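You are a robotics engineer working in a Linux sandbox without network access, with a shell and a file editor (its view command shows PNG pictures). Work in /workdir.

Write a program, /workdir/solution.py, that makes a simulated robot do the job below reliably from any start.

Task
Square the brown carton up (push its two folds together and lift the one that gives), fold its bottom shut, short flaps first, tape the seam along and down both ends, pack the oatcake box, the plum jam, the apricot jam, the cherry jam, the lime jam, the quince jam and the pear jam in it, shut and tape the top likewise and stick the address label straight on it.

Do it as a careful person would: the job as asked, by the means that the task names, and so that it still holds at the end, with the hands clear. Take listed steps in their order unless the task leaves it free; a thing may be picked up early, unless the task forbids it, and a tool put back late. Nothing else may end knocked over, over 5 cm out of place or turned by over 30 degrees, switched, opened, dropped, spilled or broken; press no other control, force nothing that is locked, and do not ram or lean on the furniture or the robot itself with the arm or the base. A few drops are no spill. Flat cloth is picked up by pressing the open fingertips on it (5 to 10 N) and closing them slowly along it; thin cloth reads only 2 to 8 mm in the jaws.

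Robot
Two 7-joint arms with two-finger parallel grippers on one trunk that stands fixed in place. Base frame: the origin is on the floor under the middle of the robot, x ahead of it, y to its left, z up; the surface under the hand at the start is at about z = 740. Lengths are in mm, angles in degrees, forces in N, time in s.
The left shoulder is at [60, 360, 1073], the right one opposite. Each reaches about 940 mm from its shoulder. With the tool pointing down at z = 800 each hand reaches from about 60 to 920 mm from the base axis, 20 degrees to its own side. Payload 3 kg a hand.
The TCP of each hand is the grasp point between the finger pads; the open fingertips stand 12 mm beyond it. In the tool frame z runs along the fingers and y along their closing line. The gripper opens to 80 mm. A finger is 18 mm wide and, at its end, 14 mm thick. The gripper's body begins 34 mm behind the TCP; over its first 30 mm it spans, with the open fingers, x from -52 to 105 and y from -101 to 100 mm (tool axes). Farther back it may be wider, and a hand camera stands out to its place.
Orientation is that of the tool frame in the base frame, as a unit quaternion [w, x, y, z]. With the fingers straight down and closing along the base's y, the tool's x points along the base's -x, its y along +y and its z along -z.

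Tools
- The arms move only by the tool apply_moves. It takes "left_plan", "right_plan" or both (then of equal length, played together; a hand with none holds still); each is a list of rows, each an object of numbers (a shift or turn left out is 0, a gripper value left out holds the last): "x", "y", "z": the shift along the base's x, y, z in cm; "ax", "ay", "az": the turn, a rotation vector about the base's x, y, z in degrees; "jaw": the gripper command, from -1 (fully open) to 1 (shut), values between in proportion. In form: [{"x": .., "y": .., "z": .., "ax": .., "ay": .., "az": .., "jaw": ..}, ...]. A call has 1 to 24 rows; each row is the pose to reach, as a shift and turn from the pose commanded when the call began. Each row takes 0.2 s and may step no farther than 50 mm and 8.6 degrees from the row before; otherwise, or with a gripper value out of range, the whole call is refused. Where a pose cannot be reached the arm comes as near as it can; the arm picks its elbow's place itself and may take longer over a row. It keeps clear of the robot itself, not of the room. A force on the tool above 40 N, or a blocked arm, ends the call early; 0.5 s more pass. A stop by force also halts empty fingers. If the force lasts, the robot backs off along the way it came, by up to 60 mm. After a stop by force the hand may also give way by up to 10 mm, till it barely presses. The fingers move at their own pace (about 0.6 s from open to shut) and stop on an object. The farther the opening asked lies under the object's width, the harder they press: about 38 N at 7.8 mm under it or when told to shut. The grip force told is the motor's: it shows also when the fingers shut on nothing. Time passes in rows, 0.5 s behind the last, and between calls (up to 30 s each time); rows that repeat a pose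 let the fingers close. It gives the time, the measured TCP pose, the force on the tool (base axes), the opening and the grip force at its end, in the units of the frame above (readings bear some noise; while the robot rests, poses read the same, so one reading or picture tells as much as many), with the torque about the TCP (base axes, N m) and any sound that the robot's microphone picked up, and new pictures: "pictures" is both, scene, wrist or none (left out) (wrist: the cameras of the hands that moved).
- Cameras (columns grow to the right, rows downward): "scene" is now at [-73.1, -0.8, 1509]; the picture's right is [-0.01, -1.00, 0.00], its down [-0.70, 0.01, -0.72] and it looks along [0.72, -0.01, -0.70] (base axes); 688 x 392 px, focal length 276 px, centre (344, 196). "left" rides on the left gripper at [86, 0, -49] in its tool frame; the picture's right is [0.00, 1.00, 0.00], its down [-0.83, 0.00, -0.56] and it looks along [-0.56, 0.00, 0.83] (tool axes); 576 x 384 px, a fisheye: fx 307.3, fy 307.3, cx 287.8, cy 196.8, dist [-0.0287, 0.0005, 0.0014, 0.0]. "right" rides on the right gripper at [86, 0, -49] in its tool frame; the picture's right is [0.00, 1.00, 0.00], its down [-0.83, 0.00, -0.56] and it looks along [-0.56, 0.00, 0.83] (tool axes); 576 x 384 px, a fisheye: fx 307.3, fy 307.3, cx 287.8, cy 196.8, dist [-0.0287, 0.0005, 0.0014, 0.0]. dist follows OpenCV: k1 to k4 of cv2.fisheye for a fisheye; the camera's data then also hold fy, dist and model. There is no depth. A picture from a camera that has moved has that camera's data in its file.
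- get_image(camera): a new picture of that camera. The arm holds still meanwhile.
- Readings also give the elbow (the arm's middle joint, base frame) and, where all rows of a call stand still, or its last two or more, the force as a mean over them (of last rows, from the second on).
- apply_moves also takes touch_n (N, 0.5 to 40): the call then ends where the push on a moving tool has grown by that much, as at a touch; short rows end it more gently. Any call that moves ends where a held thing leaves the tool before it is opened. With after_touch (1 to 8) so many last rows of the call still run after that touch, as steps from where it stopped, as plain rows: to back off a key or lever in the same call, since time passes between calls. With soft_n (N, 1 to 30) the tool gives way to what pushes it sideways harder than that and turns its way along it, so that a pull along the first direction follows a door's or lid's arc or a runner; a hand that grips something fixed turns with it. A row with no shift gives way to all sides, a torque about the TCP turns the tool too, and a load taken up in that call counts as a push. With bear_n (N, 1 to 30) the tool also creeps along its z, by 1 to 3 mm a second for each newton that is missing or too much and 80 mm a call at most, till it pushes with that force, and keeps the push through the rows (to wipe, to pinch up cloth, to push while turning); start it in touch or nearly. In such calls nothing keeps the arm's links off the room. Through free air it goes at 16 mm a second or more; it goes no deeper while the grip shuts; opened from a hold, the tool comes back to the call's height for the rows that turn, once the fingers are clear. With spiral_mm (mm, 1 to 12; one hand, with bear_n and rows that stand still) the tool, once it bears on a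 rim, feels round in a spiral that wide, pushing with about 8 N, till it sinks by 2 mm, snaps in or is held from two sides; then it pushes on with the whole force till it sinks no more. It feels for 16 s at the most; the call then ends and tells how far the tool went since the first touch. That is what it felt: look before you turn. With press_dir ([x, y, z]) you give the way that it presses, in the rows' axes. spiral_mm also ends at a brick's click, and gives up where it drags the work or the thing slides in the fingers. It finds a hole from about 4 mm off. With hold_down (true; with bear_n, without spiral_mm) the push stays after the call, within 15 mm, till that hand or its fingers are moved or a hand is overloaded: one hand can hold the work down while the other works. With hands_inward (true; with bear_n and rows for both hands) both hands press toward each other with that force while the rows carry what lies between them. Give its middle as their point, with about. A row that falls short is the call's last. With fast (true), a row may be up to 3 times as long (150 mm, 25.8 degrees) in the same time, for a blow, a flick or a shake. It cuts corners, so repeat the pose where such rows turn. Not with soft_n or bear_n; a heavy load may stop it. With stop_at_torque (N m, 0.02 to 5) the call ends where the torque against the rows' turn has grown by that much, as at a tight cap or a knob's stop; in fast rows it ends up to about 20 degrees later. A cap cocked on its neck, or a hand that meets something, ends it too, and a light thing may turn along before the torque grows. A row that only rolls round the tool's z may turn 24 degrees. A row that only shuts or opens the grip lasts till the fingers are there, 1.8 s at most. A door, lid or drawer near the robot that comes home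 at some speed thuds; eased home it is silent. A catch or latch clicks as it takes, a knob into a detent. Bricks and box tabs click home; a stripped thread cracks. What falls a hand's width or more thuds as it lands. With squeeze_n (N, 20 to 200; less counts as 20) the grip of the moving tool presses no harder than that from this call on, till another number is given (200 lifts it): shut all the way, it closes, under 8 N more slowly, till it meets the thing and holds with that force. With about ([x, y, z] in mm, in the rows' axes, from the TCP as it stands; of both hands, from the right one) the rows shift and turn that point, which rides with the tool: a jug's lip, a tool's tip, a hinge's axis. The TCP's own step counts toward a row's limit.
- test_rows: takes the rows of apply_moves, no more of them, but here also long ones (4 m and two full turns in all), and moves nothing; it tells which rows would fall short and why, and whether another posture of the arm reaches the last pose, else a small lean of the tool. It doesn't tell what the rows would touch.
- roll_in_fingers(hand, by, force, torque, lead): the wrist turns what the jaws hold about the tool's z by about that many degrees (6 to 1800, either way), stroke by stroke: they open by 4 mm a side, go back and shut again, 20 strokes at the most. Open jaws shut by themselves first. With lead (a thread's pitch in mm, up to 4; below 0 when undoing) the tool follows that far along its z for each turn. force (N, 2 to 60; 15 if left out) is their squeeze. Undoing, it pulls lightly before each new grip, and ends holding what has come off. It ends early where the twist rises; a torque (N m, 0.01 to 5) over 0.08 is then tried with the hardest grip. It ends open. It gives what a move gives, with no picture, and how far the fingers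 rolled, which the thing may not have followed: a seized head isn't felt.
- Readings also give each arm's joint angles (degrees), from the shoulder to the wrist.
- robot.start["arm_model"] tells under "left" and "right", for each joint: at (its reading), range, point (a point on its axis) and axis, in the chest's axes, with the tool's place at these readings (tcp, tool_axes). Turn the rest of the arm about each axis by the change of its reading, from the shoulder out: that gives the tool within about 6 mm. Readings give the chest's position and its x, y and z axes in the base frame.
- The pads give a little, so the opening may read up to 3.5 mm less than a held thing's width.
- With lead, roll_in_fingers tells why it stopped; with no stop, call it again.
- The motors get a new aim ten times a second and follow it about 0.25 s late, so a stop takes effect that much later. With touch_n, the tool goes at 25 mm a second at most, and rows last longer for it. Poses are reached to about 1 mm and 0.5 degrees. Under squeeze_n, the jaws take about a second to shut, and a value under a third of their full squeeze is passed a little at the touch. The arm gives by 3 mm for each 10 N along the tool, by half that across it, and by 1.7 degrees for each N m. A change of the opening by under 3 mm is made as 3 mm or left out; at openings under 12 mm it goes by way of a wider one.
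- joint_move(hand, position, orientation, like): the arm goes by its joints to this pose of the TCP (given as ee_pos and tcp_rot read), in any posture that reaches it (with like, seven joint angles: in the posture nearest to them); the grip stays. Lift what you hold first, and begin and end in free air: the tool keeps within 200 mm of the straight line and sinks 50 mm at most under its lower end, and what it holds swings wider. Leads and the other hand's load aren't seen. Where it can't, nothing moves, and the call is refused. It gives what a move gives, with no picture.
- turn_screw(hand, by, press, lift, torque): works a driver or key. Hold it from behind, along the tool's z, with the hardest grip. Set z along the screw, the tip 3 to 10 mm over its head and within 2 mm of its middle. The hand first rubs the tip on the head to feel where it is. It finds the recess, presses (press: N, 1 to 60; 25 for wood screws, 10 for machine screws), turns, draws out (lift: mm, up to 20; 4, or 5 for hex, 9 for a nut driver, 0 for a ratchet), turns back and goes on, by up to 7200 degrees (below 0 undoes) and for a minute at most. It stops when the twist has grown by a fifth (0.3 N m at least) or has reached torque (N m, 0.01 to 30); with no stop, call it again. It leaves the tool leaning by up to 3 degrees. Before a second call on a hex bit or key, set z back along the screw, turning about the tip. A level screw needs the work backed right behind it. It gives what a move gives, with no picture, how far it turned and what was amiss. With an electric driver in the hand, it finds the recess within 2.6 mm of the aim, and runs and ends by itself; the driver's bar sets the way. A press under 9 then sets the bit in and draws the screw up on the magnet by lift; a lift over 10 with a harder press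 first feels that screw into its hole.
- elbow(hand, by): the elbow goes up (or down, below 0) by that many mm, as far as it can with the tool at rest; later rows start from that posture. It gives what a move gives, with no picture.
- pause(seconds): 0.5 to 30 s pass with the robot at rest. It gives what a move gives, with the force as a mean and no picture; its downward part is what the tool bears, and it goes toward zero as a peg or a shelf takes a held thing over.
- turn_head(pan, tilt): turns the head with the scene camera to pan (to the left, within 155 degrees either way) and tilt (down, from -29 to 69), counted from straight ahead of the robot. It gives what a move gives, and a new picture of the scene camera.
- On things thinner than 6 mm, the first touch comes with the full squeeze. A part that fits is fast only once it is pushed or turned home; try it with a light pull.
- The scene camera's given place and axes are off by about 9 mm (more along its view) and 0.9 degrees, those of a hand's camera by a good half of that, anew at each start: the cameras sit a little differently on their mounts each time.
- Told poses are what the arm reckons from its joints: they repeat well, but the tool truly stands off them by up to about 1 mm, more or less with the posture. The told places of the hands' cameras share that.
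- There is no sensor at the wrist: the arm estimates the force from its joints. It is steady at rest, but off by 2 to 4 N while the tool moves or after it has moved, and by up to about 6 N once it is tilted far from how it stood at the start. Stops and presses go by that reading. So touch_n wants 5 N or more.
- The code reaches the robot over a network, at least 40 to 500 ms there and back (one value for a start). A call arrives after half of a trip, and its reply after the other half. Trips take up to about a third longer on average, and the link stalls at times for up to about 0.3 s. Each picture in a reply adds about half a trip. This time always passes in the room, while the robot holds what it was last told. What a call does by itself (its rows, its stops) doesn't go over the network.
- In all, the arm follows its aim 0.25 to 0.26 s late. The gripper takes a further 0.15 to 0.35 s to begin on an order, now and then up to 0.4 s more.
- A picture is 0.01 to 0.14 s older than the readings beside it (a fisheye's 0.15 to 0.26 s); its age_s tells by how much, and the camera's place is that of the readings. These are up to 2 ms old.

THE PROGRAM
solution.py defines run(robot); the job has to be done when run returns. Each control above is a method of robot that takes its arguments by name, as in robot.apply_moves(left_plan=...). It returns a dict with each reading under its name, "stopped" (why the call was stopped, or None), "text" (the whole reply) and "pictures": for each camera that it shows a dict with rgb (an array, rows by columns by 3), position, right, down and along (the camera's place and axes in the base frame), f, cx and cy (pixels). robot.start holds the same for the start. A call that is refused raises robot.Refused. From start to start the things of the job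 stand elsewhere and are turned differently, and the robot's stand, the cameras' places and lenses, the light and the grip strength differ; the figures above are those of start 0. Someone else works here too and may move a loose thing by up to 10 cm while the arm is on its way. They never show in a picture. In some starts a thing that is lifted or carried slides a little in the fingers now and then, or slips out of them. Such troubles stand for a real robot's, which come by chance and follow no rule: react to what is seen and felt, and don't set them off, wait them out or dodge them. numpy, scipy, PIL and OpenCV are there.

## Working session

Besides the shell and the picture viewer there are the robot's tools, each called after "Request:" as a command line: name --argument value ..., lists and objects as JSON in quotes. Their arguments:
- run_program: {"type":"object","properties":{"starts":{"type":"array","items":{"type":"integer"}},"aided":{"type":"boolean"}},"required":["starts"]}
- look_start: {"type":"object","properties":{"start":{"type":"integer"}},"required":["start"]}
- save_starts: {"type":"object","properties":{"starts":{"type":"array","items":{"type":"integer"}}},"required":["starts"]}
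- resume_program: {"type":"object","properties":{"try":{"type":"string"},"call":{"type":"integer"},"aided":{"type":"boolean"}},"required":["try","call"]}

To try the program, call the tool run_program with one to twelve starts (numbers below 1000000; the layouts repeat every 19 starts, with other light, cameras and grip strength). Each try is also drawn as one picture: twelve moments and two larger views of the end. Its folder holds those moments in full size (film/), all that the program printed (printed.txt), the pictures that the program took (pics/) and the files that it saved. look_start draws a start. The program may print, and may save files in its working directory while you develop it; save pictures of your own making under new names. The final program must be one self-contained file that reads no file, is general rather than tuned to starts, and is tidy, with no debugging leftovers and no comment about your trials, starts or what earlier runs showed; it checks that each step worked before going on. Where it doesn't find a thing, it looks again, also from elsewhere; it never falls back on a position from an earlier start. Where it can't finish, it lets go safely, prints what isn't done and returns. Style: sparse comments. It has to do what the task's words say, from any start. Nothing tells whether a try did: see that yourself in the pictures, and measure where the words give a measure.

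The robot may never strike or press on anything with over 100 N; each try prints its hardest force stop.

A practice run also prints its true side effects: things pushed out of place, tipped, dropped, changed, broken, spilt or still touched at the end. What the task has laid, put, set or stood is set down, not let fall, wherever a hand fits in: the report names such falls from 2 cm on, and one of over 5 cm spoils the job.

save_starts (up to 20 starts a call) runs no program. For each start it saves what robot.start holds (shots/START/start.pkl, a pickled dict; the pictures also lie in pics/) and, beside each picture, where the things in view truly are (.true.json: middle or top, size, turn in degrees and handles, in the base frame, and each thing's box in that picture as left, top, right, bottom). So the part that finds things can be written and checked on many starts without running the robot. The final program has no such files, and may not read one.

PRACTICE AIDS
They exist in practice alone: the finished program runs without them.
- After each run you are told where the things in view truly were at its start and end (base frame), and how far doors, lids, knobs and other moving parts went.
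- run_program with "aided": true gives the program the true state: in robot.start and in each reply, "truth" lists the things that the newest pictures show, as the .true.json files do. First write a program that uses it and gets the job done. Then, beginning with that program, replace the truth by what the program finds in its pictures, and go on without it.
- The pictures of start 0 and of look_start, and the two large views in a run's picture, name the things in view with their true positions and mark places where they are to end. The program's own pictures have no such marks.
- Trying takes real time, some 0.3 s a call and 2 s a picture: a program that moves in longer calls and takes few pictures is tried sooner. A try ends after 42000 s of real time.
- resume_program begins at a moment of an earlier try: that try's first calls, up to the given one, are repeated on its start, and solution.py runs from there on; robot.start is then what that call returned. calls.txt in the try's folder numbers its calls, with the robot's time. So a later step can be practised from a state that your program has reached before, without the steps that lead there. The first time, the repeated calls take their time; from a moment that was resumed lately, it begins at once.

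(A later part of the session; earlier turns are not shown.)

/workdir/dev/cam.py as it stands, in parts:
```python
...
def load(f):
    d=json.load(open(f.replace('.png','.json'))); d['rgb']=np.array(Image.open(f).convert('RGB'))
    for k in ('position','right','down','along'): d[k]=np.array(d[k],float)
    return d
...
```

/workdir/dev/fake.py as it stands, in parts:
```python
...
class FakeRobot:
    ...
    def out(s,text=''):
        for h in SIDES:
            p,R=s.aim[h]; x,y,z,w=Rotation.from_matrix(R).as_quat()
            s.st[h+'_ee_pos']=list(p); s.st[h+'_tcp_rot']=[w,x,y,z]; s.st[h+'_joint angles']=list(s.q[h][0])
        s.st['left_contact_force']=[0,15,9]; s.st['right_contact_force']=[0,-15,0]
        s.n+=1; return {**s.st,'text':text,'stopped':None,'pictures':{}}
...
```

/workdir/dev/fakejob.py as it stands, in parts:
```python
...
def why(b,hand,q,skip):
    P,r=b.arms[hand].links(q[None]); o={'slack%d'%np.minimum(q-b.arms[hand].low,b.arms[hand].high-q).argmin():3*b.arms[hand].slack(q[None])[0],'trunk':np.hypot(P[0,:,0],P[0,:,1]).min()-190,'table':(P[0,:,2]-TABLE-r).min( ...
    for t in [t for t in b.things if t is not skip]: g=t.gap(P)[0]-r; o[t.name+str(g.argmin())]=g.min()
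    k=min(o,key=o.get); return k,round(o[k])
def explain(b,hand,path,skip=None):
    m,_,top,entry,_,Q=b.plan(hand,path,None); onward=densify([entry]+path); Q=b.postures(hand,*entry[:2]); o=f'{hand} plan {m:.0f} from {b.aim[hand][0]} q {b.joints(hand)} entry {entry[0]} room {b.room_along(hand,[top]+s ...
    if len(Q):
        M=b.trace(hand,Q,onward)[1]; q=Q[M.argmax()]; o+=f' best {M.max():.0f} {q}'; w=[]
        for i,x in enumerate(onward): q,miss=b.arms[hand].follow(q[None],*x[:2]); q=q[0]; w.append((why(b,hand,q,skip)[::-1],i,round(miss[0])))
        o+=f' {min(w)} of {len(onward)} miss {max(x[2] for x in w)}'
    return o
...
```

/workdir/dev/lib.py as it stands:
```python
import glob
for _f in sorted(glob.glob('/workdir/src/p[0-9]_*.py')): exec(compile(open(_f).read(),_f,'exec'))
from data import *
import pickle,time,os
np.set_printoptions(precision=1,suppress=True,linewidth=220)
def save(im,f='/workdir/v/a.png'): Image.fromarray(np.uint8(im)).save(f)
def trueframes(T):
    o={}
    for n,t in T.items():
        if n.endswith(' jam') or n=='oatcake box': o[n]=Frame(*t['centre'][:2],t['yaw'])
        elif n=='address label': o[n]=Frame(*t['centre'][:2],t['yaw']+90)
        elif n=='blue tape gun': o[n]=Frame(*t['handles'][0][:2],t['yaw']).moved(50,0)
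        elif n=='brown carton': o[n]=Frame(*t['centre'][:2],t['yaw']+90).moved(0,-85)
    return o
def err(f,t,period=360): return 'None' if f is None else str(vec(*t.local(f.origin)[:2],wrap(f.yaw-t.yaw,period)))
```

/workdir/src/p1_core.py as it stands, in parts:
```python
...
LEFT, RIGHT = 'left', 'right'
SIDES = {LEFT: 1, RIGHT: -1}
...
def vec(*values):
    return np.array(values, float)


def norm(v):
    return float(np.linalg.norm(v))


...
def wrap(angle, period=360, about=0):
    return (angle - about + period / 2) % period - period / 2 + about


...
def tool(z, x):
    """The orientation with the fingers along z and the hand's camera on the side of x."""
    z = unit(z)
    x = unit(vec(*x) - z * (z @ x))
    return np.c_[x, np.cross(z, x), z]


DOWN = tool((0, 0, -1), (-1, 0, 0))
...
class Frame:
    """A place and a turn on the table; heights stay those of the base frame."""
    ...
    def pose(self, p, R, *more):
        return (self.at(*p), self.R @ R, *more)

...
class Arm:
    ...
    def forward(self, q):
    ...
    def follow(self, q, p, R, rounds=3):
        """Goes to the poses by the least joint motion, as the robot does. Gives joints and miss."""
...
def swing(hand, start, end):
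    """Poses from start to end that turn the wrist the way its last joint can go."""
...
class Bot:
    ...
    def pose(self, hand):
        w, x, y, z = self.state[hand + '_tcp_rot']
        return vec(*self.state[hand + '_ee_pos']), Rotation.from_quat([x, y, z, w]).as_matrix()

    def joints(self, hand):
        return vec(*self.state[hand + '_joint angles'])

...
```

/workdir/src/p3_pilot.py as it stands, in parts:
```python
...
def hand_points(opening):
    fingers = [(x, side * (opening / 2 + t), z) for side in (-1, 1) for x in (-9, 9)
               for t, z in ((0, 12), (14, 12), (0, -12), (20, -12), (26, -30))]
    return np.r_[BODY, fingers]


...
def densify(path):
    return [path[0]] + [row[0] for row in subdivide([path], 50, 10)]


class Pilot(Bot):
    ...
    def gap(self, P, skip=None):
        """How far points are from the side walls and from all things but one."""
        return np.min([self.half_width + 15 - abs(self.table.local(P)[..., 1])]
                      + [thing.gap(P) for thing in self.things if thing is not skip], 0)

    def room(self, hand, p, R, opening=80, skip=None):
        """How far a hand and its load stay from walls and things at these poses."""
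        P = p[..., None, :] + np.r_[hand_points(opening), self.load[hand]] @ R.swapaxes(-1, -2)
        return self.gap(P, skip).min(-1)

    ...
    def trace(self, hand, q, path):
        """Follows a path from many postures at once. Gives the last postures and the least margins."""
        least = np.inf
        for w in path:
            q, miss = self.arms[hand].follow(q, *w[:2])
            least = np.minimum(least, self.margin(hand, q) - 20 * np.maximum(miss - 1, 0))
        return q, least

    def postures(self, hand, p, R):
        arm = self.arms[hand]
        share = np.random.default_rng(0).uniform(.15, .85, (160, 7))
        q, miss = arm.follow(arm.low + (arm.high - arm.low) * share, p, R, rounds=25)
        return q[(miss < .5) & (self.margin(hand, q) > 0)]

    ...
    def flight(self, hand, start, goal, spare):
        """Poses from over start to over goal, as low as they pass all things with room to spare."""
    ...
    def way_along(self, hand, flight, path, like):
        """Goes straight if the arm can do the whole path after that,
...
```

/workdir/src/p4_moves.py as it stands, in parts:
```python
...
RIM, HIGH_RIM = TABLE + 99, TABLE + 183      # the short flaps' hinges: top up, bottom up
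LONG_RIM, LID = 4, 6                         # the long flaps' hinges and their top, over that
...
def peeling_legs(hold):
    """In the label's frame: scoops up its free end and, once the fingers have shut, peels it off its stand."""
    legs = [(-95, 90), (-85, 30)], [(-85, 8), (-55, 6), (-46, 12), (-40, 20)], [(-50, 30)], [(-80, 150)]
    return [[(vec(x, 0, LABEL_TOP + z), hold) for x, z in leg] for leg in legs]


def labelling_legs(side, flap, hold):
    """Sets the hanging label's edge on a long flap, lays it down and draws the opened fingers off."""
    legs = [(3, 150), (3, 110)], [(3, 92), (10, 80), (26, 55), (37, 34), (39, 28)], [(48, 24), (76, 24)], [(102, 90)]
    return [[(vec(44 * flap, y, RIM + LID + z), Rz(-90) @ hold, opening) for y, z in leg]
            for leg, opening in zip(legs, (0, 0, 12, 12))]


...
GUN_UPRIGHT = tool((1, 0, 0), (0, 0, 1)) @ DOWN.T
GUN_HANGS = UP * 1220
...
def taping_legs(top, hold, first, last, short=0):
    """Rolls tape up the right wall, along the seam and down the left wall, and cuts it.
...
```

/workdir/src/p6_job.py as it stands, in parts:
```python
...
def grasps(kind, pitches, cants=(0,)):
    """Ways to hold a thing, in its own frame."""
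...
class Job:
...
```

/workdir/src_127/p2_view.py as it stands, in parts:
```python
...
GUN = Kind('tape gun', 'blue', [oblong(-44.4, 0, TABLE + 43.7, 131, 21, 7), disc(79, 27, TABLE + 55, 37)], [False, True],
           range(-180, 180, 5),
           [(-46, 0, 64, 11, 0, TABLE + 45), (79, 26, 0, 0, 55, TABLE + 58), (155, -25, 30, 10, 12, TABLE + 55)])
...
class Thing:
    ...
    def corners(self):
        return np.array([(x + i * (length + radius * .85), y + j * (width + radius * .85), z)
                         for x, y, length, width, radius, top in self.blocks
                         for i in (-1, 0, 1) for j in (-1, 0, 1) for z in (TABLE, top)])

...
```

View /workdir/v/a.png

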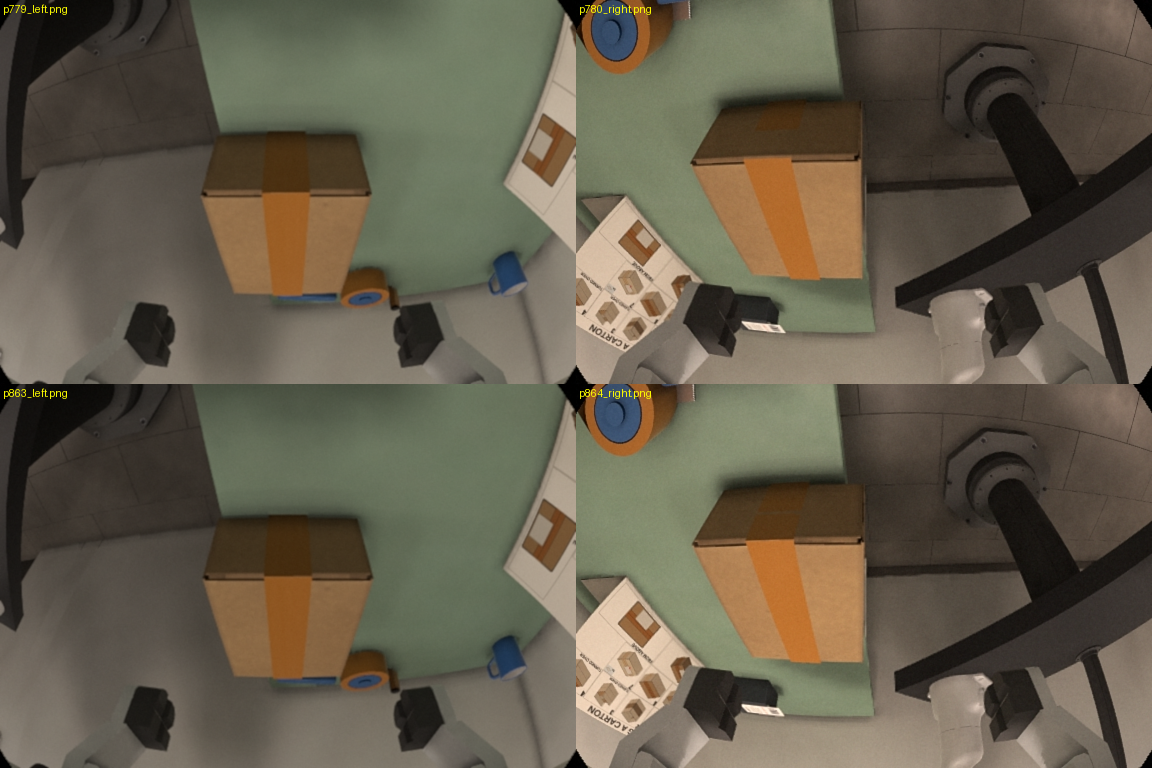

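```bash
cd /workdir; python3 dev/lg.py 137_start81 716 745 | cut -c1-220; echo; python3 dev/lg.py 137_start81 805 826 | cut -c1-220; python3 - <<'E'
import json
for run,ns in (('137_start81',(722,723,724,728,733,734,735,736,807,816,817,818,819,878,880,888,891)),('137_start100',(329,331,332,334,335))):
  for l in open(f'/workdir/runs/{run}/log.jsonl'):
    r=json.loads(l)
    if r['n'] in ns and 'left_joint angles' in r: print(r['n'],r['left_joint angles'],r['right_joint angles'],r['right_finger_force'])
E
```

```text
716 apply take:1468>grip:283>play:249 l[463 401 1030]F[2 0 -1]w80 r[796 3 770]F[-2 4 0]w22 
717 apply take:1477>shift:279>play:249 l[463 401 1030]F[2 1 0]w80 r[797 3 857]F[0 1 -6]w22 
718 apply travel:2230>travel:797>play:249 l[567 364 1059]F[0 0 -1]w0 r[797 3 857]F[-1 1 -4]w22 
719 apply travel:2230>travel:797>play:249 l[657 333 1084]F[-1 1 0]w0 r[797 3 857]F[-1 0 -6]w22 
720 apply set_out:807>change_posture:832>play:249 l[658 333 1084]F[0 2 -1]w0 r[754 71 1070]F[-1 1 -6]w22 
721 apply set_out:807>change_posture:832>play:249 l[657 333 1084]F[-1 1 1]w0 r[678 98 1220]F[-2 0 -6]w22 
722 apply set_out:807>change_posture:837>play:249 l[657 333 1084]F[-1 1 1]w0 r[678 97 1220]F[-3 -1 -6]w22 
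723 joint set_out:807>change_posture:841>reposture:307 l[657 333 1084]F[-1 1 1]w0 r[678 97 1220]F[-2 -1 -5]w22 
724 apply travel:2230>travel:797>play:249 l[657 333 1084]F[-1 1 1]w0 r[679 98 1220]F[-2 -1 -4]w22 
724 MARGIN right 1 run_tape>handle>get_ready
725 apply handle:1548>get_ready:1866>play:249 l[764 212 1085]F[0 1 -1]w0 r[678 98 1220]F[-2 -1 -4]w22 
726 apply handle:1548>get_ready:1867>play:249 l[689 147 1084]F[2 2 0]w0 r[678 98 1220]F[-4 -3 -4]w22 
727 apply handle:1548>get_ready:1868>play:249 l[580 304 1084]F[0 -1 -1]w0 r[678 98 1220]F[-2 -1 -6]w22 
728 apply handle:1548>get_ready:1870>play:249 l[580 304 1084]F[-3 0 0]w0 r[801 28 1080]F[-2 -1 -4]w22 
729 apply set_out:807>change_posture:832>play:249 l[574 287 1009]F[-1 2 -1]w0 r[801 29 1080]F[-3 0 -6]w22 
730 apply set_out:807>change_posture:832>play:249 l[592 270 966]F[-1 -2 -2]w0 r[801 29 1080]F[-3 0 -5]w22 
731 apply travel:2230>travel:797>play:249 l[593 270 966]F[-1 -2 -2]w80 r[801 29 1080]F[-2 0 -5]w22 
732 apply tape:1839>run_tape:1876>play:249 l[593 270 914]F[0 2 0]w80 r[800 29 1080]F[-2 0 -5]w22 
733 apply tape:1839>run_tape:1877>play:249 l[594 270 860]F[-1 1 11]w41 r[800 28 1080]F[-3 1 -4]w22 
734 apply tape:1839>run_tape:1879>play:249 l[594 270 860]F[-1 1 11]w41 r[801 28 955]F[-1 0 -4]w22 
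735 apply tape:1839>run_tape:1881>play:249 l[594 270 860]F[-1 1 11]w41 r[779 53 956]F[1 -4 -3]w22 heard: rip
736 apply tape:1839>run_tape:1882>play:249 l[594 270 860]F[-2 1 10]w41 r[789 42 1011]F[-1 1 -3]w22 
737 apply tape:1839>run_tape:1882>play:249 l[594 270 860]F[-1 0 10]w41 r[746 91 1033]F[-1 0 -6]w22 heard: snap, rip
738 apply press:301>shift:279>play:249 l[594 270 860]F[-1 1 10]w41 r[746 91 1031]F[-1 1 -2]w22 
739 apply press:301>shift:279>play:249 l[594 270 860]F[-1 1 10]w41 r[746 91 1031]F[-1 1 0]w22 
740 apply press:301>shift:279>play:249 l[594 270 860]F[0 1 10]w41 r[747 90 1030]F[-1 0 3]w22 
741 apply tape:1839>run_tape:1885>play:249 l[594 270 860]F[-1 1 10]w41 r[688 159 1032]F[-1 0 4]w22 heard: rip, rip, rip
742 apply tape:1839>run_tape:1886>play:249 l[592 270 868]F[2 1 -3]w39 r[688 159 1032]F[-2 0 4]w22 
743 apply tape:1839>run_tape:1887>play:249 l[336 500 1145]F[1 0 0]w80 r[687 160 1032]F[-2 -2 2]w22 
744 apply tape:1839>run_tape:1888>play:249 l[336 500 1145]F[1 1 -2]w80 r[602 260 1040]F[-1 -1 9]w22 heard: rip, rip
745 apply tape:1839>run_tape:1888>play:249 l[336 500 1145]F[0 1 -2]w80 r[517 359 1025]F[-1 0 2]w22 heard: rip, rip

805 apply set_out:807>change_posture:837>play:249 l[656 334 1086]F[-1 2 -1]w0 r[679 97 1220]F[-4 2 -6]w22 
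806 joint set_out:807>change_posture:841>reposture:307 l[656 334 1086]F[-1 2 -1]w0 r[679 97 1220]F[-2 1 -5]w22 
807 apply travel:2230>travel:797>play:249 l[656 334 1086]F[-2 2 -1]w0 r[678 98 1220]F[-2 0 -4]w22 
807 MARGIN right -1 run_tape>handle>get_ready
808 apply handle:1548>get_ready:1866>play:249 l[762 213 1086]F[0 3 0]w0 r[678 98 1220]F[-1 1 -4]w22 
809 apply handle:1548>get_ready:1867>play:249 l[688 148 1085]F[4 4 -1]w0 r[678 98 1220]F[-3 0 -4]w22 
810 apply handle:1548>get_ready:1868>play:249 l[580 305 1086]F[-1 2 -1]w0 r[678 98 1220]F[-2 1 -4]w22 
811 apply handle:1548>get_ready:1870>play:249 l[580 305 1085]F[0 3 0]w0 r[801 31 1079]F[-1 0 -6]w22 
812 apply set_out:807>change_posture:832>play:249 l[570 286 1002]F[2 1 0]w0 r[801 30 1080]F[-1 0 -6]w22 
813 apply set_out:807>change_posture:832>play:249 l[591 270 967]F[0 1 -4]w0 r[801 30 1080]F[-2 0 -6]w22 
814 apply travel:2230>travel:797>play:249 l[591 270 967]F[0 1 -4]w80 r[801 30 1080]F[-2 0 -6]w22 
815 apply tape:1839>run_tape:1876>play:249 l[592 271 915]F[0 -3 -2]w80 r[801 30 1080]F[-2 0 -5]w22 
816 apply tape:1839>run_tape:1877>play:249 l[591 271 860]F[-1 -2 9]w40 r[801 30 1080]F[0 2 -5]w22 
817 apply tape:1839>run_tape:1879>play:249 l[591 271 860]F[-1 -2 9]w40 r[801 31 954]F[-2 1 -2]w22 
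818 apply tape:1839>run_tape:1881>play:249 l[591 271 860]F[-1 -2 9]w40 r[780 54 954]F[2 -2 -2]w22 heard: rip
819 apply tape:1839>run_tape:1882>play:249 l[591 271 860]F[0 -2 9]w40 r[789 44 1010]F[-3 0 -3]w22 heard: snap, rip, rip
820 apply tape:1839>run_tape:1882>play:249 l[591 271 860]F[-1 -2 9]w40 r[746 93 1032]F[-1 0 -5]w22 
821 apply press:301>shift:279>play:249 l[591 271 860]F[0 -2 9]w40 r[746 92 1031]F[-1 0 0]w22 
822 apply press:301>shift:279>play:249 l[591 271 860]F[0 -2 9]w40 r[746 92 1030]F[-1 -1 3]w22 
823 apply press:301>shift:279>play:249 l[591 271 860]F[0 -2 9]w40 r[746 92 1030]F[-1 -1 3]w22 
824 apply press:301>shift:279>play:249 l[591 271 860]F[0 -2 9]w40 r[746 92 1030]F[0 -2 6]w22 heard: rip
825 apply tape:1839>run_tape:1885>play:249 l[591 271 860]F[0 -2 9]w40 r[687 160 1032]F[1 -2 6]w22 heard: rip, rip
826 apply tape:1839>run_tape:1886>play:249 l[591 271 868]F[1 0 -1]w40 r[687 160 1032]F[0 -2 6]w22 
722 [22.7, 1.8, -32.6, 131.3, 104.1, 59.4, 46.8] [-18.4, 35.2, 61.1, 91.3, -99.2, 6.9, -110.5] 24.2
723 [22.7, 1.8, -32.6, 131.3, 104.1, 59.4, 46.8] [-27.8, 56.0, 85.2, 94.0, -110.1, 24.7, -121.3] 24.1
724 [22.7, 1.8, -32.6, 131.3, 104.1, 59.4, 46.8] [-27.6, 55.7, 85.1, 93.8, -110.2, 25.2, -120.9] 23.5
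728 [27.9, -13.4, -33.7, 145.2, 103.7, 50.7, 42.5] [-23.2, 77.6, 76.2, 77.4, -102.1, 9.6, -132.5] 23.9
733 [28.8, 18.0, -17.7, 133.8, 77.3, 22.3, -108.1] [-23.1, 77.5, 76.0, 77.3, -102.1, 9.6, -132.4] 24.3
734 [28.8, 18.0, -17.7, 133.8, 77.2, 22.3, -108.1] [-19.1, 87.4, 70.4, 69.1, -120.2, 2.2, -120.8] 24.1
735 [28.8, 17.9, -17.7, 133.8, 77.2, 22.3, -108.1] [-19.3, 87.9, 73.5, 72.0, -133.6, 6.4, -110.1] 23.6
736 [28.8, 18.0, -17.6, 133.8, 77.3, 22.3, -108.1] [-19.5, 80.1, 69.4, 73.7, -112.0, 2.4, -117.4] 24.3
807 [12.5, 1.5, -22.5, 131.3, 103.2, 59.3, 47.1] [-27.7, 55.6, 84.9, 94.0, -111.1, 24.7, -119.9] 23.8
816 [18.2, 16.9, -6.5, 134.6, 74.6, 18.9, -106.8] [-22.8, 77.8, 76.2, 77.0, -101.6, 9.5, -133.6] 24.2
817 [18.2, 16.9, -6.5, 134.6, 74.6, 18.9, -106.8] [-18.8, 87.3, 70.0, 69.0, -118.6, 2.0, -122.4] 24.4
818 [18.2, 16.9, -6.5, 134.6, 74.6, 18.9, -106.8] [-18.8, 87.8, 72.9, 71.4, -131.9, 5.8, -111.5] 24.2
819 [18.1, 16.9, -6.5, 134.6, 74.6, 18.9, -106.8] [-19.2, 80.3, 69.3, 73.4, -110.9, 2.1, -118.5] 23.6
880 [57.3, 47.2, -88.1, 156.7, 135.8, 38.4, -10.3] [-2.8, 59.8, 66.3, 61.8, -38.8, 83.2, -78.6] 0.1
888 [64.8, 43.5, -100.3, 155.0, 120.9, 33.6, -2.3] [-2.8, 59.8, 66.2, 61.7, -38.7, 83.2, -78.6] 0.0
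891 [65.0, 43.6, -100.3, 155.0, 121.0, 33.6, -2.3] [7.7, 70.6, 66.4, 48.0, -32.6, 81.3, -80.7] 0.1
329 [-19.9, -31.7, 8.9, 147.3, 19.8, 58.3, -69.9] [5.0, 63.4, 32.9, 65.3, -37.8, 40.7, 9.4] 39.0
331 [-16.3, 1.2, 6.7, 131.7, 103.6, 58.4, 46.6] [4.8, 63.5, 33.1, 65.2, -37.5, 40.7, 9.2] 39.1
332 [-16.3, 1.1, 6.7, 131.7, 103.6, 58.4, 46.5] [13.2, 54.1, 35.5, 34.0, -28.0, 76.9, -0.3] 39.1
334 [-16.3, 1.2, 6.7, 131.7, 103.6, 58.4, 46.5] [8.7, -16.8, 11.7, 135.2, 4.2, 61.2, 17.8] 38.6
335 [-16.3, 1.1, 6.7, 131.7, 103.6, 58.4, 46.5] [8.7, -16.6, 12.1, 134.8, 3.4, 61.7, 18.6] 39.0
```

```bash
cd /workdir/dev; cat > rep.py <<'E'
# rebuilds a moment of a run on the fake robot
from fake import *
import io
def moment(run,step,n,layout=5):
    r=FakeRobot(layout)
    class U(pickle.Unpickler):
        def persistent_load(s,k): return r if k=='robot' else {'DevSide':FakeSide,'DevJob':FakeJob}.get(k) or globals()[k]
    job=U(open(glob.glob(f'/workdir/runs/{run}/state{step}_*.pkl')[0],'rb')).load(); r.job=job; job.n=layout
    rec=[x for x in map(json.loads,open(f'/workdir/runs/{run}/log.jsonl')) if x['n']<=n and 'left_joint angles' in x][-1]
    r.arms=job.bot.arms
    for h in SIDES:
        r.q[h]=vec(*rec[h+'_joint angles'])[None]; w,x,y,z=rec[h+'_tcp_rot']; r.aim[h]=vec(*rec[h+'_ee_pos']),Rotation.from_quat([x,y,z,w]).as_matrix()
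        r.st[h+'_gripper_width']=rec[h+'_gripper_width']; r.st[h+'_finger_force']=rec[h+'_finger_force']; job.bot.opening[h]=rec[h+'_gripper_width']
    job.bot.state=r.out(); job.bot.aim=dict(r.aim)
    return r,job
def show(b,hand,path,like=None):
    for spare in 18,70:
        fl=b.flight(hand,b.aim[hand],path[0],spare); w=b.way_along(hand,fl,path,like)
        print(' spare',spare,'margin %.0f plain %.0f'%(w.margin,w.plain),'top',w.top[0],'entry',w.entry[0],'arc',len(w.arc),'Q',w.postures[0].round() if len(w.postures) else None)
        q=b.joints(hand); o=[]
        for x in densify([b.aim[hand],fl[0]])+fl:
            q,miss=b.arms[hand].follow(q[None],*x[:2]); q=q[0]; o.append((why(b,hand,q,None)[::-1],round(miss[0]),round(b.room(hand,*x[:2])),q.round()))
        print('   worst',min(o,key=lambda x:x[0][0]-20*max(0,x[1]-1)),'room',min(x[2] for x in o),'first',o[0])
E
cat > t128.py <<'E'
from rep import *
r,job=moment('137_start81',12,891); b=job.bot; b.load[LEFT]=np.array([(0,0,110)])
print(b.arms[LEFT].low,b.arms[LEFT].high)
f=job.carton.frame
path=[f.pose(*w) for w in sum(labelling_legs(1,-1,job.label_hold),[])]
show(b,LEFT,path); print(explain(b,LEFT,path)); show(b,LEFT,[(b.home[LEFT],DOWN)]); print(explain(b,LEFT,[(b.home[LEFT],DOWN)]))
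print([(t.name,round(t.gap(b.aim[LEFT][0]+np.r_[hand_points(80),b.load[LEFT]]@b.aim[LEFT][1].T).min())) for t in b.things])
E
OMP_NUM_THREADS=1 python3 t128.py
```

```text
[-164.  -99. -164.    6. -164.  -33. -209.] [164.  99. 164. 174. 164. 179. 119.]
 spare 18 margin -10 plain -53 top [382.8 688.5 965.8] entry [551.4 283.4 995. ] arc 0 Q [ 72. -22. -65. 149.  57.  15. -11.]
   worst ((-53, 'trunk'), 0, 88, array([  96.,   46., -113.,  159.,   91.,   47.,    5.])) room 39 first ((33, 'trunk'), 0, 73, array([  65.,   44., -100.,  155.,  121.,   34.,   -2.]))
 spare 70 margin -11 plain -70 top [ 382.8  688.5 1025.8] entry [ 551.4  283.4 1025.8] arc 0 Q [ 104.  -31. -103.  120. -164.  -28. -163.]
   worst ((-70, 'trunk'), 0, 140, array([  97.,   51., -121.,  158.,   83.,   49.,   13.])) room 73 first ((33, 'trunk'), 0, 73, array([  65.,   44., -100.,  155.,  121.,   34.,   -2.]))
left plan -10 from [382.8 688.5 965.8] q [  65.    43.6 -100.3  155.   121.    33.6   -2.3] entry [551.4 283.4 995. ] room 39 n=99 best 57 [-53.8 -15.1  56.4 146.   85.7  43.2 -25.1] ((57, 'slack3'), 11, 0) of 12 miss 0
 spare 18 margin -5 plain -90 top [382.8 688.5 965.8] entry [ 560.  300. 1080.] arc 0 Q [ 56. -12. -47. 126. -10.  62.  14.]
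   worst ((-90, 'trunk'), 0, 118, array([  99.,   57., -112.,  153.,   64.,   48.,    6.])) room 73 first ((33, 'trunk'), 0, 73, array([  65.,   44., -100.,  155.,  121.,   34.,   -2.]))
 spare 70 margin -5 plain -90 top [382.8 688.5 965.8] entry [ 560.  300. 1080.] arc 0 Q [ 56. -12. -47. 126. -10.  62.  14.]
   worst ((-90, 'trunk'), 0, 118, array([  99.,   57., -112.,  153.,   64.,   48.,    6.])) room 73 first ((33, 'trunk'), 0, 73, array([  65.,   44., -100.,  155.,  121.,   34.,   -2.]))
left plan -5 from [382.8 688.5 965.8] q [  65.    43.6 -100.3  155.   121.    33.6   -2.3] entry [ 560.  300. 1080.] room 73 n=96 best 143 [ 46.2 -10.  -37.8 126.2  -6.9  61.9  12.2] ((143, 'slack3'), 0, 0) of 2 miss 0
[('label', 73), ('flat carton', 241), ('tape gun', 675)]
```

```bash
cd /workdir/dev; cat > t129.py <<'E'
from rep import *
r,job=moment('137_start81',12,878); b=job.bot
f=job.carton.frame; L=Frame(job.label.frame.x,job.label.frame.y,wrap(job.label.frame.yaw,180,b.table.yaw))
print(L.x,L.y,L.yaw,b.joints(LEFT))
for name,hold in (('mirror',job.label_hold),('usual',Job.label_hold),('xup',tool((1,0,-1),(1,0,1))),('xdown',tool((1,0,-1),(-1,0,-1)))):
    near,scoop,peel,lift=peeling_legs(hold)
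    p1=[L.pose(*w) for w in near+scoop+lift]; p2=[f.pose(*w)[:2] for w in sum(labelling_legs(1,-1,hold),[])]
    Q=b.postures(LEFT,*p1[0]); 
    if not len(Q): print(name,'none'); continue
    q,m1=b.trace(LEFT,Q,densify(p1)); q2,m2=b.trace(LEFT,q,swing(LEFT,p1[-1],p2[0])); q3,m3=b.trace(LEFT,q2,densify(p2))
    print(name,len(Q)); seen=[]
    for i in np.argsort(-m1):
        if m1[i]>-5 and all(norm(Q[i]-s)>22 for s in seen): seen.append(Q[i]); print('  ',Q[i].round(),'elbow',b.arms[LEFT].forward(Q[i][None])[2][0,3].round(),round(m1[i]),round(m2[i]),round(m3[i]))
E
OMP_NUM_THREADS=1 python3 t129.py; python3 - <<'E'
import json
for l in open('/workdir/runs/132_start24/log.jsonl'):
    r=json.loads(l)
    if 'label' in r['tag'] and 'left_joint angles' in r: print(r['n'],r['call'],r['where'][-50:],r['left_ee_pos'],r['left_joint angles'])
E
```

```text
445.13985974842734 737.3311047542121 39.772442501253806 [ -9.1 -26.3 -16.9 152.3   8.1  49.9 -80.9]
mirror 33
   [-123.  -46.   92.  157.  136.   38.  -11.] elbow [ 254.  211. 1290.] 36 -40 -5
   [ 56.  30. -90. 154. 139.  27. -27.] elbow [ 218.  275. 1346.] 35 1 6
   [ 57.  47. -88. 157. 135.  38. -10.] elbow [ 256.  207. 1285.] 34 -44 -10
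   [ 61.  74. -84. 160. 136.  56.   9.] elbow [ 282.  135. 1155.] 32 -109 -101
   [-120.  -69.   95.  160.  136.   53.    7.] elbow [ 281.  143. 1177.] 30 -103 -88
   [ 63.  91. -81. 162. 140.  68.  22.] elbow [ 274.  114. 1053.] 15 -118 -118
   [-115.  -98.  101.  163.  143.   72.   27.] elbow [ 264.  113. 1011.] 0 -113 -118
usual 21
   [-122.  -54.   93.  158.  135.   43. -185.] elbow [ 267.  183. 1254.] 28 -68 -95
   [-117.  -88.   99.  162.  140.   66. -160.] elbow [ 277.  116. 1069.] 22 -119 -119
   [  63.   90.  -81.  162.  140.   67. -159.] elbow [ 275.  115. 1061.] 19 -118 -118
   [-124.  -39.   91.  155.  137.   33. -198.] elbow [ 239.  240. 1319.] 15 -18 -139
   [  56.   32.  -90.  154.  139.   28. -205.] elbow [ 222.  269. 1342.] 0 -5 -1024
xup 22
   [ 56.  37. -89. 155. 137.  32.  70.] elbow [ 235.  247. 1325.] 38 -14 0
   [-124.  -35.   91.  155.  138.   30.   68.] elbow [ 230.  255. 1332.] 37 -10 37
   [ 60.  67. -85. 159. 136.  52.  95.] elbow [ 279.  148. 1190.] 29 -99 -80
   [-122.  -52.   93.  157.  135.   42.   84.] elbow [ 264.  191. 1264.] 29 -60 -26
   [ 63.  87. -82. 162. 139.  65. 109.] elbow [ 278.  117. 1079.] 22 -119 -119
   [-117.  -90.   99.  162.  140.   67.  111.] elbow [ 275.  114. 1059.] 16 -118 -118
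xdown 24
   [  57.   45.  -88.  156.  136.   37. -102.] elbow [ 251.  216. 1295.] 38 -35 0
   [-123.  -45.   92.  156.  136.   37. -102.] elbow [ 252.  214. 1293.] 37 -37 -2
   [  55.   29.  -90.  154.  140.   27. -118.] elbow [ 216.  279. 1348.] 35 3 6
   [ 62.  82. -83. 161. 138.  61. -75.] elbow [ 281.  122. 1109.] 34 -117 -116
   [-121.  -63.   94.  159.  135.   49.  -88.] elbow [ 276.  159. 1213.] 28 -90 -62
   [-125.  -26.   90.  153.  141.   25. -122.] elbow [ 206.  295. 1358.] 25 12 57
   [-116.  -95.  100.  163.  141.   70.  -66.] elbow [ 270.  113. 1033.] 5 -115 -118
   [ 65.  98. -79. 163. 143.  72. -64.] elbow [ 265.  113. 1014.] 0 -113 -118
754 apply_moves travel:795>set_out:807>change_posture:837>play:249 [478.1, 513.6, 1030.6] [-25.5, -13.9, 0.7, 140.5, 17.3, 55.7, -104.3]
755 joint_move l:795>set_out:807>change_posture:841>reposture:307 [370.6, 676.2, 905.2] [56.2, 32.0, -90.1, 154.4, 139.0, 28.4, -25.0]
756 apply_moves 81>peel_label:1947>travel:2214>travel:797>play:249 [370.4, 675.1, 905.2] [56.4, 32.2, -90.1, 154.5, 139.2, 28.3, -25.2]
757 apply_moves stick_label:1981>peel_label:1948>play:249 [378.8, 681.3, 845.0] [40.5, 40.2, -72.2, 151.3, 148.7, 36.3, -28.1]
758 pause tick_label:1981>peel_label:1949>look:1296>rest:269 [378.9, 681.6, 845.0] [40.4, 40.1, -72.2, 151.3, 148.3, 36.2, -28.0]
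760 apply_moves stick_label:1981>peel_label:1954>play:249 [413.5, 713.8, 834.6] [31.6, 44.4, -65.8, 142.9, 147.1, 36.1, -24.3]
761 apply_moves stick_label:1981>peel_label:1955>grip:283>play:249 [414.8, 714.4, 838.8] [32.1, 44.1, -66.4, 143.0, 147.4, 36.3, -24.6]
762 apply_moves stick_label:1981>peel_label:1957>play:249 [405.9, 706.5, 844.2] [34.2, 42.0, -68.2, 145.1, 146.0, 35.3, -24.8]
763 apply_moves stick_label:1981>peel_label:1958>play:249 [383.2, 687.2, 964.3] [70.7, 26.1, -106.3, 152.0, 124.6, 19.4, -16.2]
764 pause tick_label:1981>peel_label:1959>look:1296>rest:269 [383.1, 687.4, 964.4] [70.6, 26.1, -106.3, 152.0, 124.7, 19.4, -16.3]
766 apply_moves el:1966>begin:1720>travel:2214>travel:797>play:249 [383.1, 687.7, 965.3] [70.8, 26.1, -106.5, 152.0, 124.4, 19.4, -16.0]
767 apply_moves travel:795>set_out:807>change_posture:832>play:249 [524.2, 512.8, 1022.5] [100.1, 28.3, -121.3, 149.2, 91.9, 41.1, -12.0]
768 apply_moves travel:795>set_out:807>change_posture:832>play:249 [528.1, 265.9, 1025.1] [115.6, 25.4, -119.6, 143.7, 77.7, 67.5, -30.4]
769 apply_moves el:1967>begin:1720>travel:2214>travel:797>play:249 [528.2, 266.0, 996.1] [112.7, 21.3, -114.7, 144.6, 79.2, 62.9, -34.0]
770 apply_moves stick_label:1983>lay_label:1968>play:249 [528.2, 265.9, 955.5] [107.1, 11.2, -106.3, 145.2, 78.9, 53.0, -38.4]
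771 apply_moves stick_label:1983>lay_label:1970>play:249 [516.4, 298.3, 875.3] [110.0, -19.5, -110.8, 147.2, 64.7, 26.4, -43.7]
772 apply_moves stick_label:1983>lay_label:1972>play:249 [516.0, 300.7, 874.2] [109.5, -20.0, -110.9, 147.2, 65.0, 26.5, -44.3]
773 apply_moves stick_label:1983>lay_label:1973>play:249 [516.0, 300.8, 874.3] [109.6, -20.1, -111.1, 147.1, 64.8, 26.6, -44.2]
774 apply_moves stick_label:1983>lay_label:1974>grip:283>play:249 [515.8, 300.7, 874.0] [109.5, -20.1, -110.8, 147.2, 65.2, 26.3, -44.6]
775 apply_moves stick_label:1983>lay_label:1975>play:249 [503.5, 334.3, 869.9] [105.0, -18.4, -112.4, 148.3, 63.1, 31.0, -46.9]
776 apply_moves stick_label:1983>lay_label:1976>play:249 [494.7, 358.7, 935.0] [95.6, 11.4, -108.9, 148.5, 72.6, 59.7, -47.0]
777 apply_moves stick_label:1983>lay_label:1977>play:249 [494.8, 358.9, 935.2] [95.5, 11.4, -109.0, 148.5, 72.5, 59.8, -47.0]
778 apply_moves travel:795>set_out:807>change_posture:837>play:249 [494.8, 358.9, 935.2] [95.5, 11.4, -109.0, 148.5, 72.5, 59.8, -47.0]
779 joint_move l:795>set_out:807>change_posture:841>reposture:307 [485.3, 513.0, 1030.1] [-55.3, -14.6, 30.0, 138.8, 25.0, 58.2, -110.2]
780 apply_moves 1399>stand_at:1312>travel:2214>travel:797>play:249 [485.1, 513.2, 1030.2] [-55.1, -14.7, 29.8, 139.0, 25.3, 58.0, -110.5]
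781 pause d_stuck_label:1998>inspect:1400>look:1296>rest:269 [485.1, 513.2, 1030.2] [-55.2, -14.7, 29.8, 139.0, 25.3, 58.1, -110.5]
784 apply_moves stick_label:1989>travel:2214>travel:797>play:249 [514.5, 293.7, 886.3] [-47.3, 7.4, 54.2, 145.0, -12.2, 31.3, -52.2]
785 apply_moves stick_label:1991>play:249 [514.8, 293.7, 868.9] [-44.8, 11.3, 50.7, 144.7, -18.4, 29.5, -47.8]
786 apply_moves stick_label:1992>feel:289>play:249 [515.2, 293.7, 857.2] [-42.8, 13.6, 48.1, 144.4, -22.1, 28.4, -45.2]
787 apply_moves stick_label:1993>shift:279>play:249 [514.2, 294.4, 870.7] [-45.0, 10.7, 51.0, 144.9, -17.4, 29.6, -48.5]
788 apply_moves stick_label:1991>play:249 [526.7, 258.8, 868.4] [-39.3, 14.5, 49.0, 141.4, -21.6, 30.6, -41.8]
789 apply_moves stick_label:1992>feel:289>play:249 [527.3, 258.7, 857.4] [-37.4, 16.5, 46.7, 141.0, -24.4, 29.6, -39.8]
790 apply_moves stick_label:1993>shift:279>play:249 [527.2, 259.1, 871.1] [-39.4, 14.0, 49.3, 141.4, -20.7, 30.8, -42.4]
791 apply_moves stick_label:1991>play:249 [541.2, 223.4, 868.7] [-32.9, 18.2, 46.8, 136.3, -24.5, 33.7, -35.7]
792 apply_moves stick_label:1992>feel:289>play:249 [541.5, 223.3, 857.2] [-31.4, 20.0, 44.9, 136.2, -26.8, 32.4, -34.3]
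793 apply_moves stick_label:1993>shift:279>play:249 [541.5, 224.0, 871.0] [-33.1, 17.7, 47.0, 136.5, -23.8, 33.6, -36.3]
794 apply_moves _at:1312>travel:2214>travel:796>glide:827>play:249 [541.5, 223.8, 890.6] [-35.4, 14.5, 50.0, 136.7, -19.3, 35.6, -39.4]
795 apply_moves 1399>stand_at:1312>travel:2214>travel:797>play:249 [484.3, 513.8, 1029.9] [-55.8, -15.0, 30.3, 139.2, 25.7, 57.9, -110.9]
796 pause d_stuck_label:1998>inspect:1400>look:1296>rest:269 [484.3, 513.9, 1030.0] [-55.8, -15.0, 30.3, 139.2, 25.6, 57.9, -110.9]
```

```bash
cd /workdir/dev; cat > t130.py <<'E'
from rep import *
def prep(n):
    r,job=moment('137_start100',6,n); b=job.bot; job.work=job.taping; job.carton.frame=f=Frame(624.3,212.6,41.2)
    b.things.remove(job.gun); g=grasps(GUN,[job.gun_pitch])[0]; job.held[RIGHT]=job.gun,g; b.load[RIGHT]=(job.gun.corners()-g[0])@g[1]
    hanging=job.hang.pose(GUN_HANGS,GUN_UPRIGHT@job.gun_hold)
    return r,job,b,lambda le:[hanging]+[f.pose(*w) for w in sum(taping_legs(HIGH_RIM+LID,job.gun_hold,*le),[])]
for n in 331,335:
    r,job,b,path=prep(n)
    for le in (18,-66),(26,-66),(31,-66):
        print(n,le); show(b,RIGHT,path(le)); print(explain(b,RIGHT,path(le)))
    print('to the start'); show(b,RIGHT,path(le)[:1])
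E
OMP_NUM_THREADS=1 python3 t130.py
```

```text
331 (18, -66)
 spare 18 margin 9 plain -176 top [802.1   4.1 996.7] entry [ 676.1   97.  1220. ] arc 29 Q [ -25.   45.   75.   93. -104.   15. -116.]
   worst ((46, 'flat carton4'), 0, 39, array([  5.,  64.,  33.,  65., -38.,  41.,   9.])) room 19 first ((46, 'flat carton4'), 0, 39, array([  5.,  64.,  33.,  65., -38.,  41.,   9.]))
 spare 70 margin 11 plain -176 top [ 802.1    4.1 1116.7] entry [ 676.1   97.  1260. ] arc 29 Q [ -27.   49.   83.   92. -100.   22. -125.]
   worst ((46, 'flat carton4'), 0, 39, array([  5.,  64.,  33.,  65., -38.,  41.,   9.])) room 39 first ((46, 'flat carton4'), 0, 39, array([  5.,  64.,  33.,  65., -38.,  41.,   9.]))
right plan 11 from [802.1   4.1 856.7] q [  4.8  63.5  33.1  65.2 -37.5  40.7   9.2] entry [ 676.1   97.  1260. ] room 62 n=76 best 11 [ -27.5   49.2   83.3   92.   -99.6   22.2 -125.4] ((11, 'wall'), 9, 0) of 60 miss 0
331 (26, -66)
 spare 18 margin -2 plain -179 top [802.1   4.1 996.7] entry [ 676.1   97.  1220. ] arc 29 Q [ -24.   42.   71.   93. -103.   13. -114.]
   worst ((46, 'flat carton4'), 0, 39, array([  5.,  64.,  33.,  65., -38.,  41.,   9.])) room 19 first ((46, 'flat carton4'), 0, 39, array([  5.,  64.,  33.,  65., -38.,  41.,   9.]))
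 spare 70 margin -1 plain -178 top [ 802.1    4.1 1116.7] entry [ 676.1   97.  1260. ] arc 29 Q [ -25.   42.   76.   92.  -94.   16. -124.]
   worst ((46, 'flat carton4'), 0, 39, array([  5.,  64.,  33.,  65., -38.,  41.,   9.])) room 39 first ((46, 'flat carton4'), 0, 39, array([  5.,  64.,  33.,  65., -38.,  41.,   9.]))
right plan -1 from [802.1   4.1 856.7] q [  4.8  63.5  33.1  65.2 -37.5  40.7   9.2] entry [ 676.1   97.  1260. ] room 62 n=76 best -1 [ -25.5   42.    75.8   91.6  -93.6   15.9 -124.1] ((-1, 'wall'), 9, 0) of 59 miss 1
331 (31, -66)
 spare 18 margin 1 plain -180 top [802.1   4.1 996.7] entry [ 676.1   97.  1220. ] arc 29 Q [ -23.   41.   70.   92. -102.   12. -114.]
   worst ((46, 'flat carton4'), 0, 39, array([  5.,  64.,  33.,  65., -38.,  41.,   9.])) room 19 first ((46, 'flat carton4'), 0, 39, array([  5.,  64.,  33.,  65., -38.,  41.,   9.]))
 spare 70 margin 1 plain -180 top [ 802.1    4.1 1116.7] entry [ 676.1   97.  1260. ] arc 29 Q [ -24.   40.   73.   92.  -91.   14. -124.]
   worst ((46, 'flat carton4'), 0, 39, array([  5.,  64.,  33.,  65., -38.,  41.,   9.])) room 39 first ((46, 'flat carton4'), 0, 39, array([  5.,  64.,  33.,  65., -38.,  41.,   9.]))
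right plan 1 from [802.1   4.1 856.7] q [  4.8  63.5  33.1  65.2 -37.5  40.7   9.2] entry [ 676.1   97.  1260. ] room 62 n=76 best 1 [ -24.5   39.7   73.1   91.6  -91.5   13.8 -123.9] ((1, 'trunk'), 38, 0) of 60 miss 1
to the start
 spare 18 margin 21 plain 21 top [802.1   4.1 996.7] entry [ 676.1   97.  1220. ] arc 0 Q None
   worst ((46, 'flat carton4'), 0, 39, array([  5.,  64.,  33.,  65., -38.,  41.,   9.])) room 19 first ((46, 'flat carton4'), 0, 39, array([  5.,  64.,  33.,  65., -38.,  41.,   9.]))
 spare 70 margin 49 plain 49 top [ 802.1    4.1 1116.7] entry [ 676.1   97.  1260. ] arc 0 Q None
   worst ((46, 'flat carton4'), 0, 39, array([  5.,  64.,  33.,  65., -38.,  41.,   9.])) room 39 first ((46, 'flat carton4'), 0, 39, array([  5.,  64.,  33.,  65., -38.,  41.,   9.]))
335 (18, -66)
 spare 18 margin -5 plain -185 top [ 483.3 -194.2 1080.1] entry [ 676.1   97.  1220. ] arc 0 Q [ -23.   41.   70.   92. -102.   12. -114.]
   worst ((0, 'slack6'), 0, 33, array([  18.,   13.,   25.,  107.,   44.,   -5., -209.])) room 32 first ((100, 'trunk'), 0, 80, array([  9., -17.,  12., 135.,   3.,  62.,  18.]))
 spare 70 margin -5 plain -185 top [ 483.3 -194.2 1100.1] entry [ 676.1   97.  1260. ] arc 0 Q [ -24.   40.   73.   92.  -91.   14. -124.]
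   worst ((0, 'slack6'), 0, 73, array([  19.,   15.,   24.,  102.,   30.,   -5., -209.])) room 71 first ((100, 'trunk'), 0, 80, array([  9., -17.,  12., 135.,   3.,  62.,  18.]))
right plan -5 from [ 483.3 -194.2 1080.1] q [  8.7 -16.6  12.1 134.8   3.4  61.7  18.6] entry [ 676.1   97.  1220. ] room 32 n=97 best 10 [ -26.4   48.1   78.4   93.4 -106.4   18.4 -117.1] ((10, 'wall'), 9, 0) of 60 miss 0
335 (26, -66)
 spare 18 margin -5 plain -185 top [ 483.3 -194.2 1080.1] entry [ 676.1   97.  1220. ] arc 0 Q [ -24.   42.   71.   93. -103.   13. -114.]
   worst ((0, 'slack6'), 0, 33, array([  18.,   13.,   25.,  107.,   44.,   -5., -209.])) room 32 first ((100, 'trunk'), 0, 80, array([  9., -17.,  12., 135.,   3.,  62.,  18.]))
 spare 70 margin -5 plain -185 top [ 483.3 -194.2 1100.1] entry [ 676.1   97.  1260. ] arc 0 Q [ -25.   42.   76.   92.  -94.   16. -124.]
   worst ((0, 'slack6'), 0, 73, array([  19.,   15.,   24.,  102.,   30.,   -5., -209.])) room 71 first ((100, 'trunk'), 0, 80, array([  9., -17.,  12., 135.,   3.,  62.,  18.]))
right plan -5 from [ 483.3 -194.2 1080.1] q [  8.7 -16.6  12.1 134.8   3.4  61.7  18.6] entry [ 676.1   97.  1220. ] room 32 n=97 best -1 [ -28.4   58.6   87.6   94.7 -112.    27.  -121.9] ((-1, 'wall'), 8, 0) of 59 miss 0
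335 (31, -66)
 spare 18 margin -5 plain -185 top [ 483.3 -194.2 1080.1] entry [ 676.1   97.  1220. ] arc 0 Q [ -23.   41.   70.   92. -102.   12. -114.]
   worst ((0, 'slack6'), 0, 33, array([  18.,   13.,   25.,  107.,   44.,   -5., -209.])) room 32 first ((100, 'trunk'), 0, 80, array([  9., -17.,  12., 135.,   3.,  62.,  18.]))
 spare 70 margin -5 plain -185 top [ 483.3 -194.2 1100.1] entry [ 676.1   97.  1260. ] arc 0 Q [ -24.   40.   73.   92.  -91.   14. -124.]
   worst ((0, 'slack6'), 0, 73, array([  19.,   15.,   24.,  102.,   30.,   -5., -209.])) room 71 first ((100, 'trunk'), 0, 80, array([  9., -17.,  12., 135.,   3.,  62.,  18.]))
right plan -5 from [ 483.3 -194.2 1080.1] q [  8.7 -16.6  12.1 134.8   3.4  61.7  18.6] entry [ 676.1   97.  1220. ] room 32 n=97 best 1 [ -23.1   40.7   69.8   92.4 -102.1   11.9 -113.8] ((1, 'wall'), 10, 0) of 60 miss 0
to the start
 spare 18 margin 42 plain 75 top [ 483.3 -194.2 1080.1] entry [ 676.1   97.  1220. ] arc 29 Q None
   worst ((0, 'slack6'), 0, 33, array([  18.,   13.,   25.,  107.,   44.,   -5., -209.])) room 32 first ((100, 'trunk'), 0, 80, array([  9., -17.,  12., 135.,   3.,  62.,  18.]))
 spare 70 margin 53 plain 63 top [ 483.3 -194.2 1100.1] entry [ 676.1   97.  1260. ] arc 29 Q None
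   worst ((0, 'slack6'), 0, 73, array([  19.,   15.,   24.,  102.,   30.,   -5., -209.])) room 71 first ((100, 'trunk'), 0, 80, array([  9., -17.,  12., 135.,   3.,  62.,  18.]))
```

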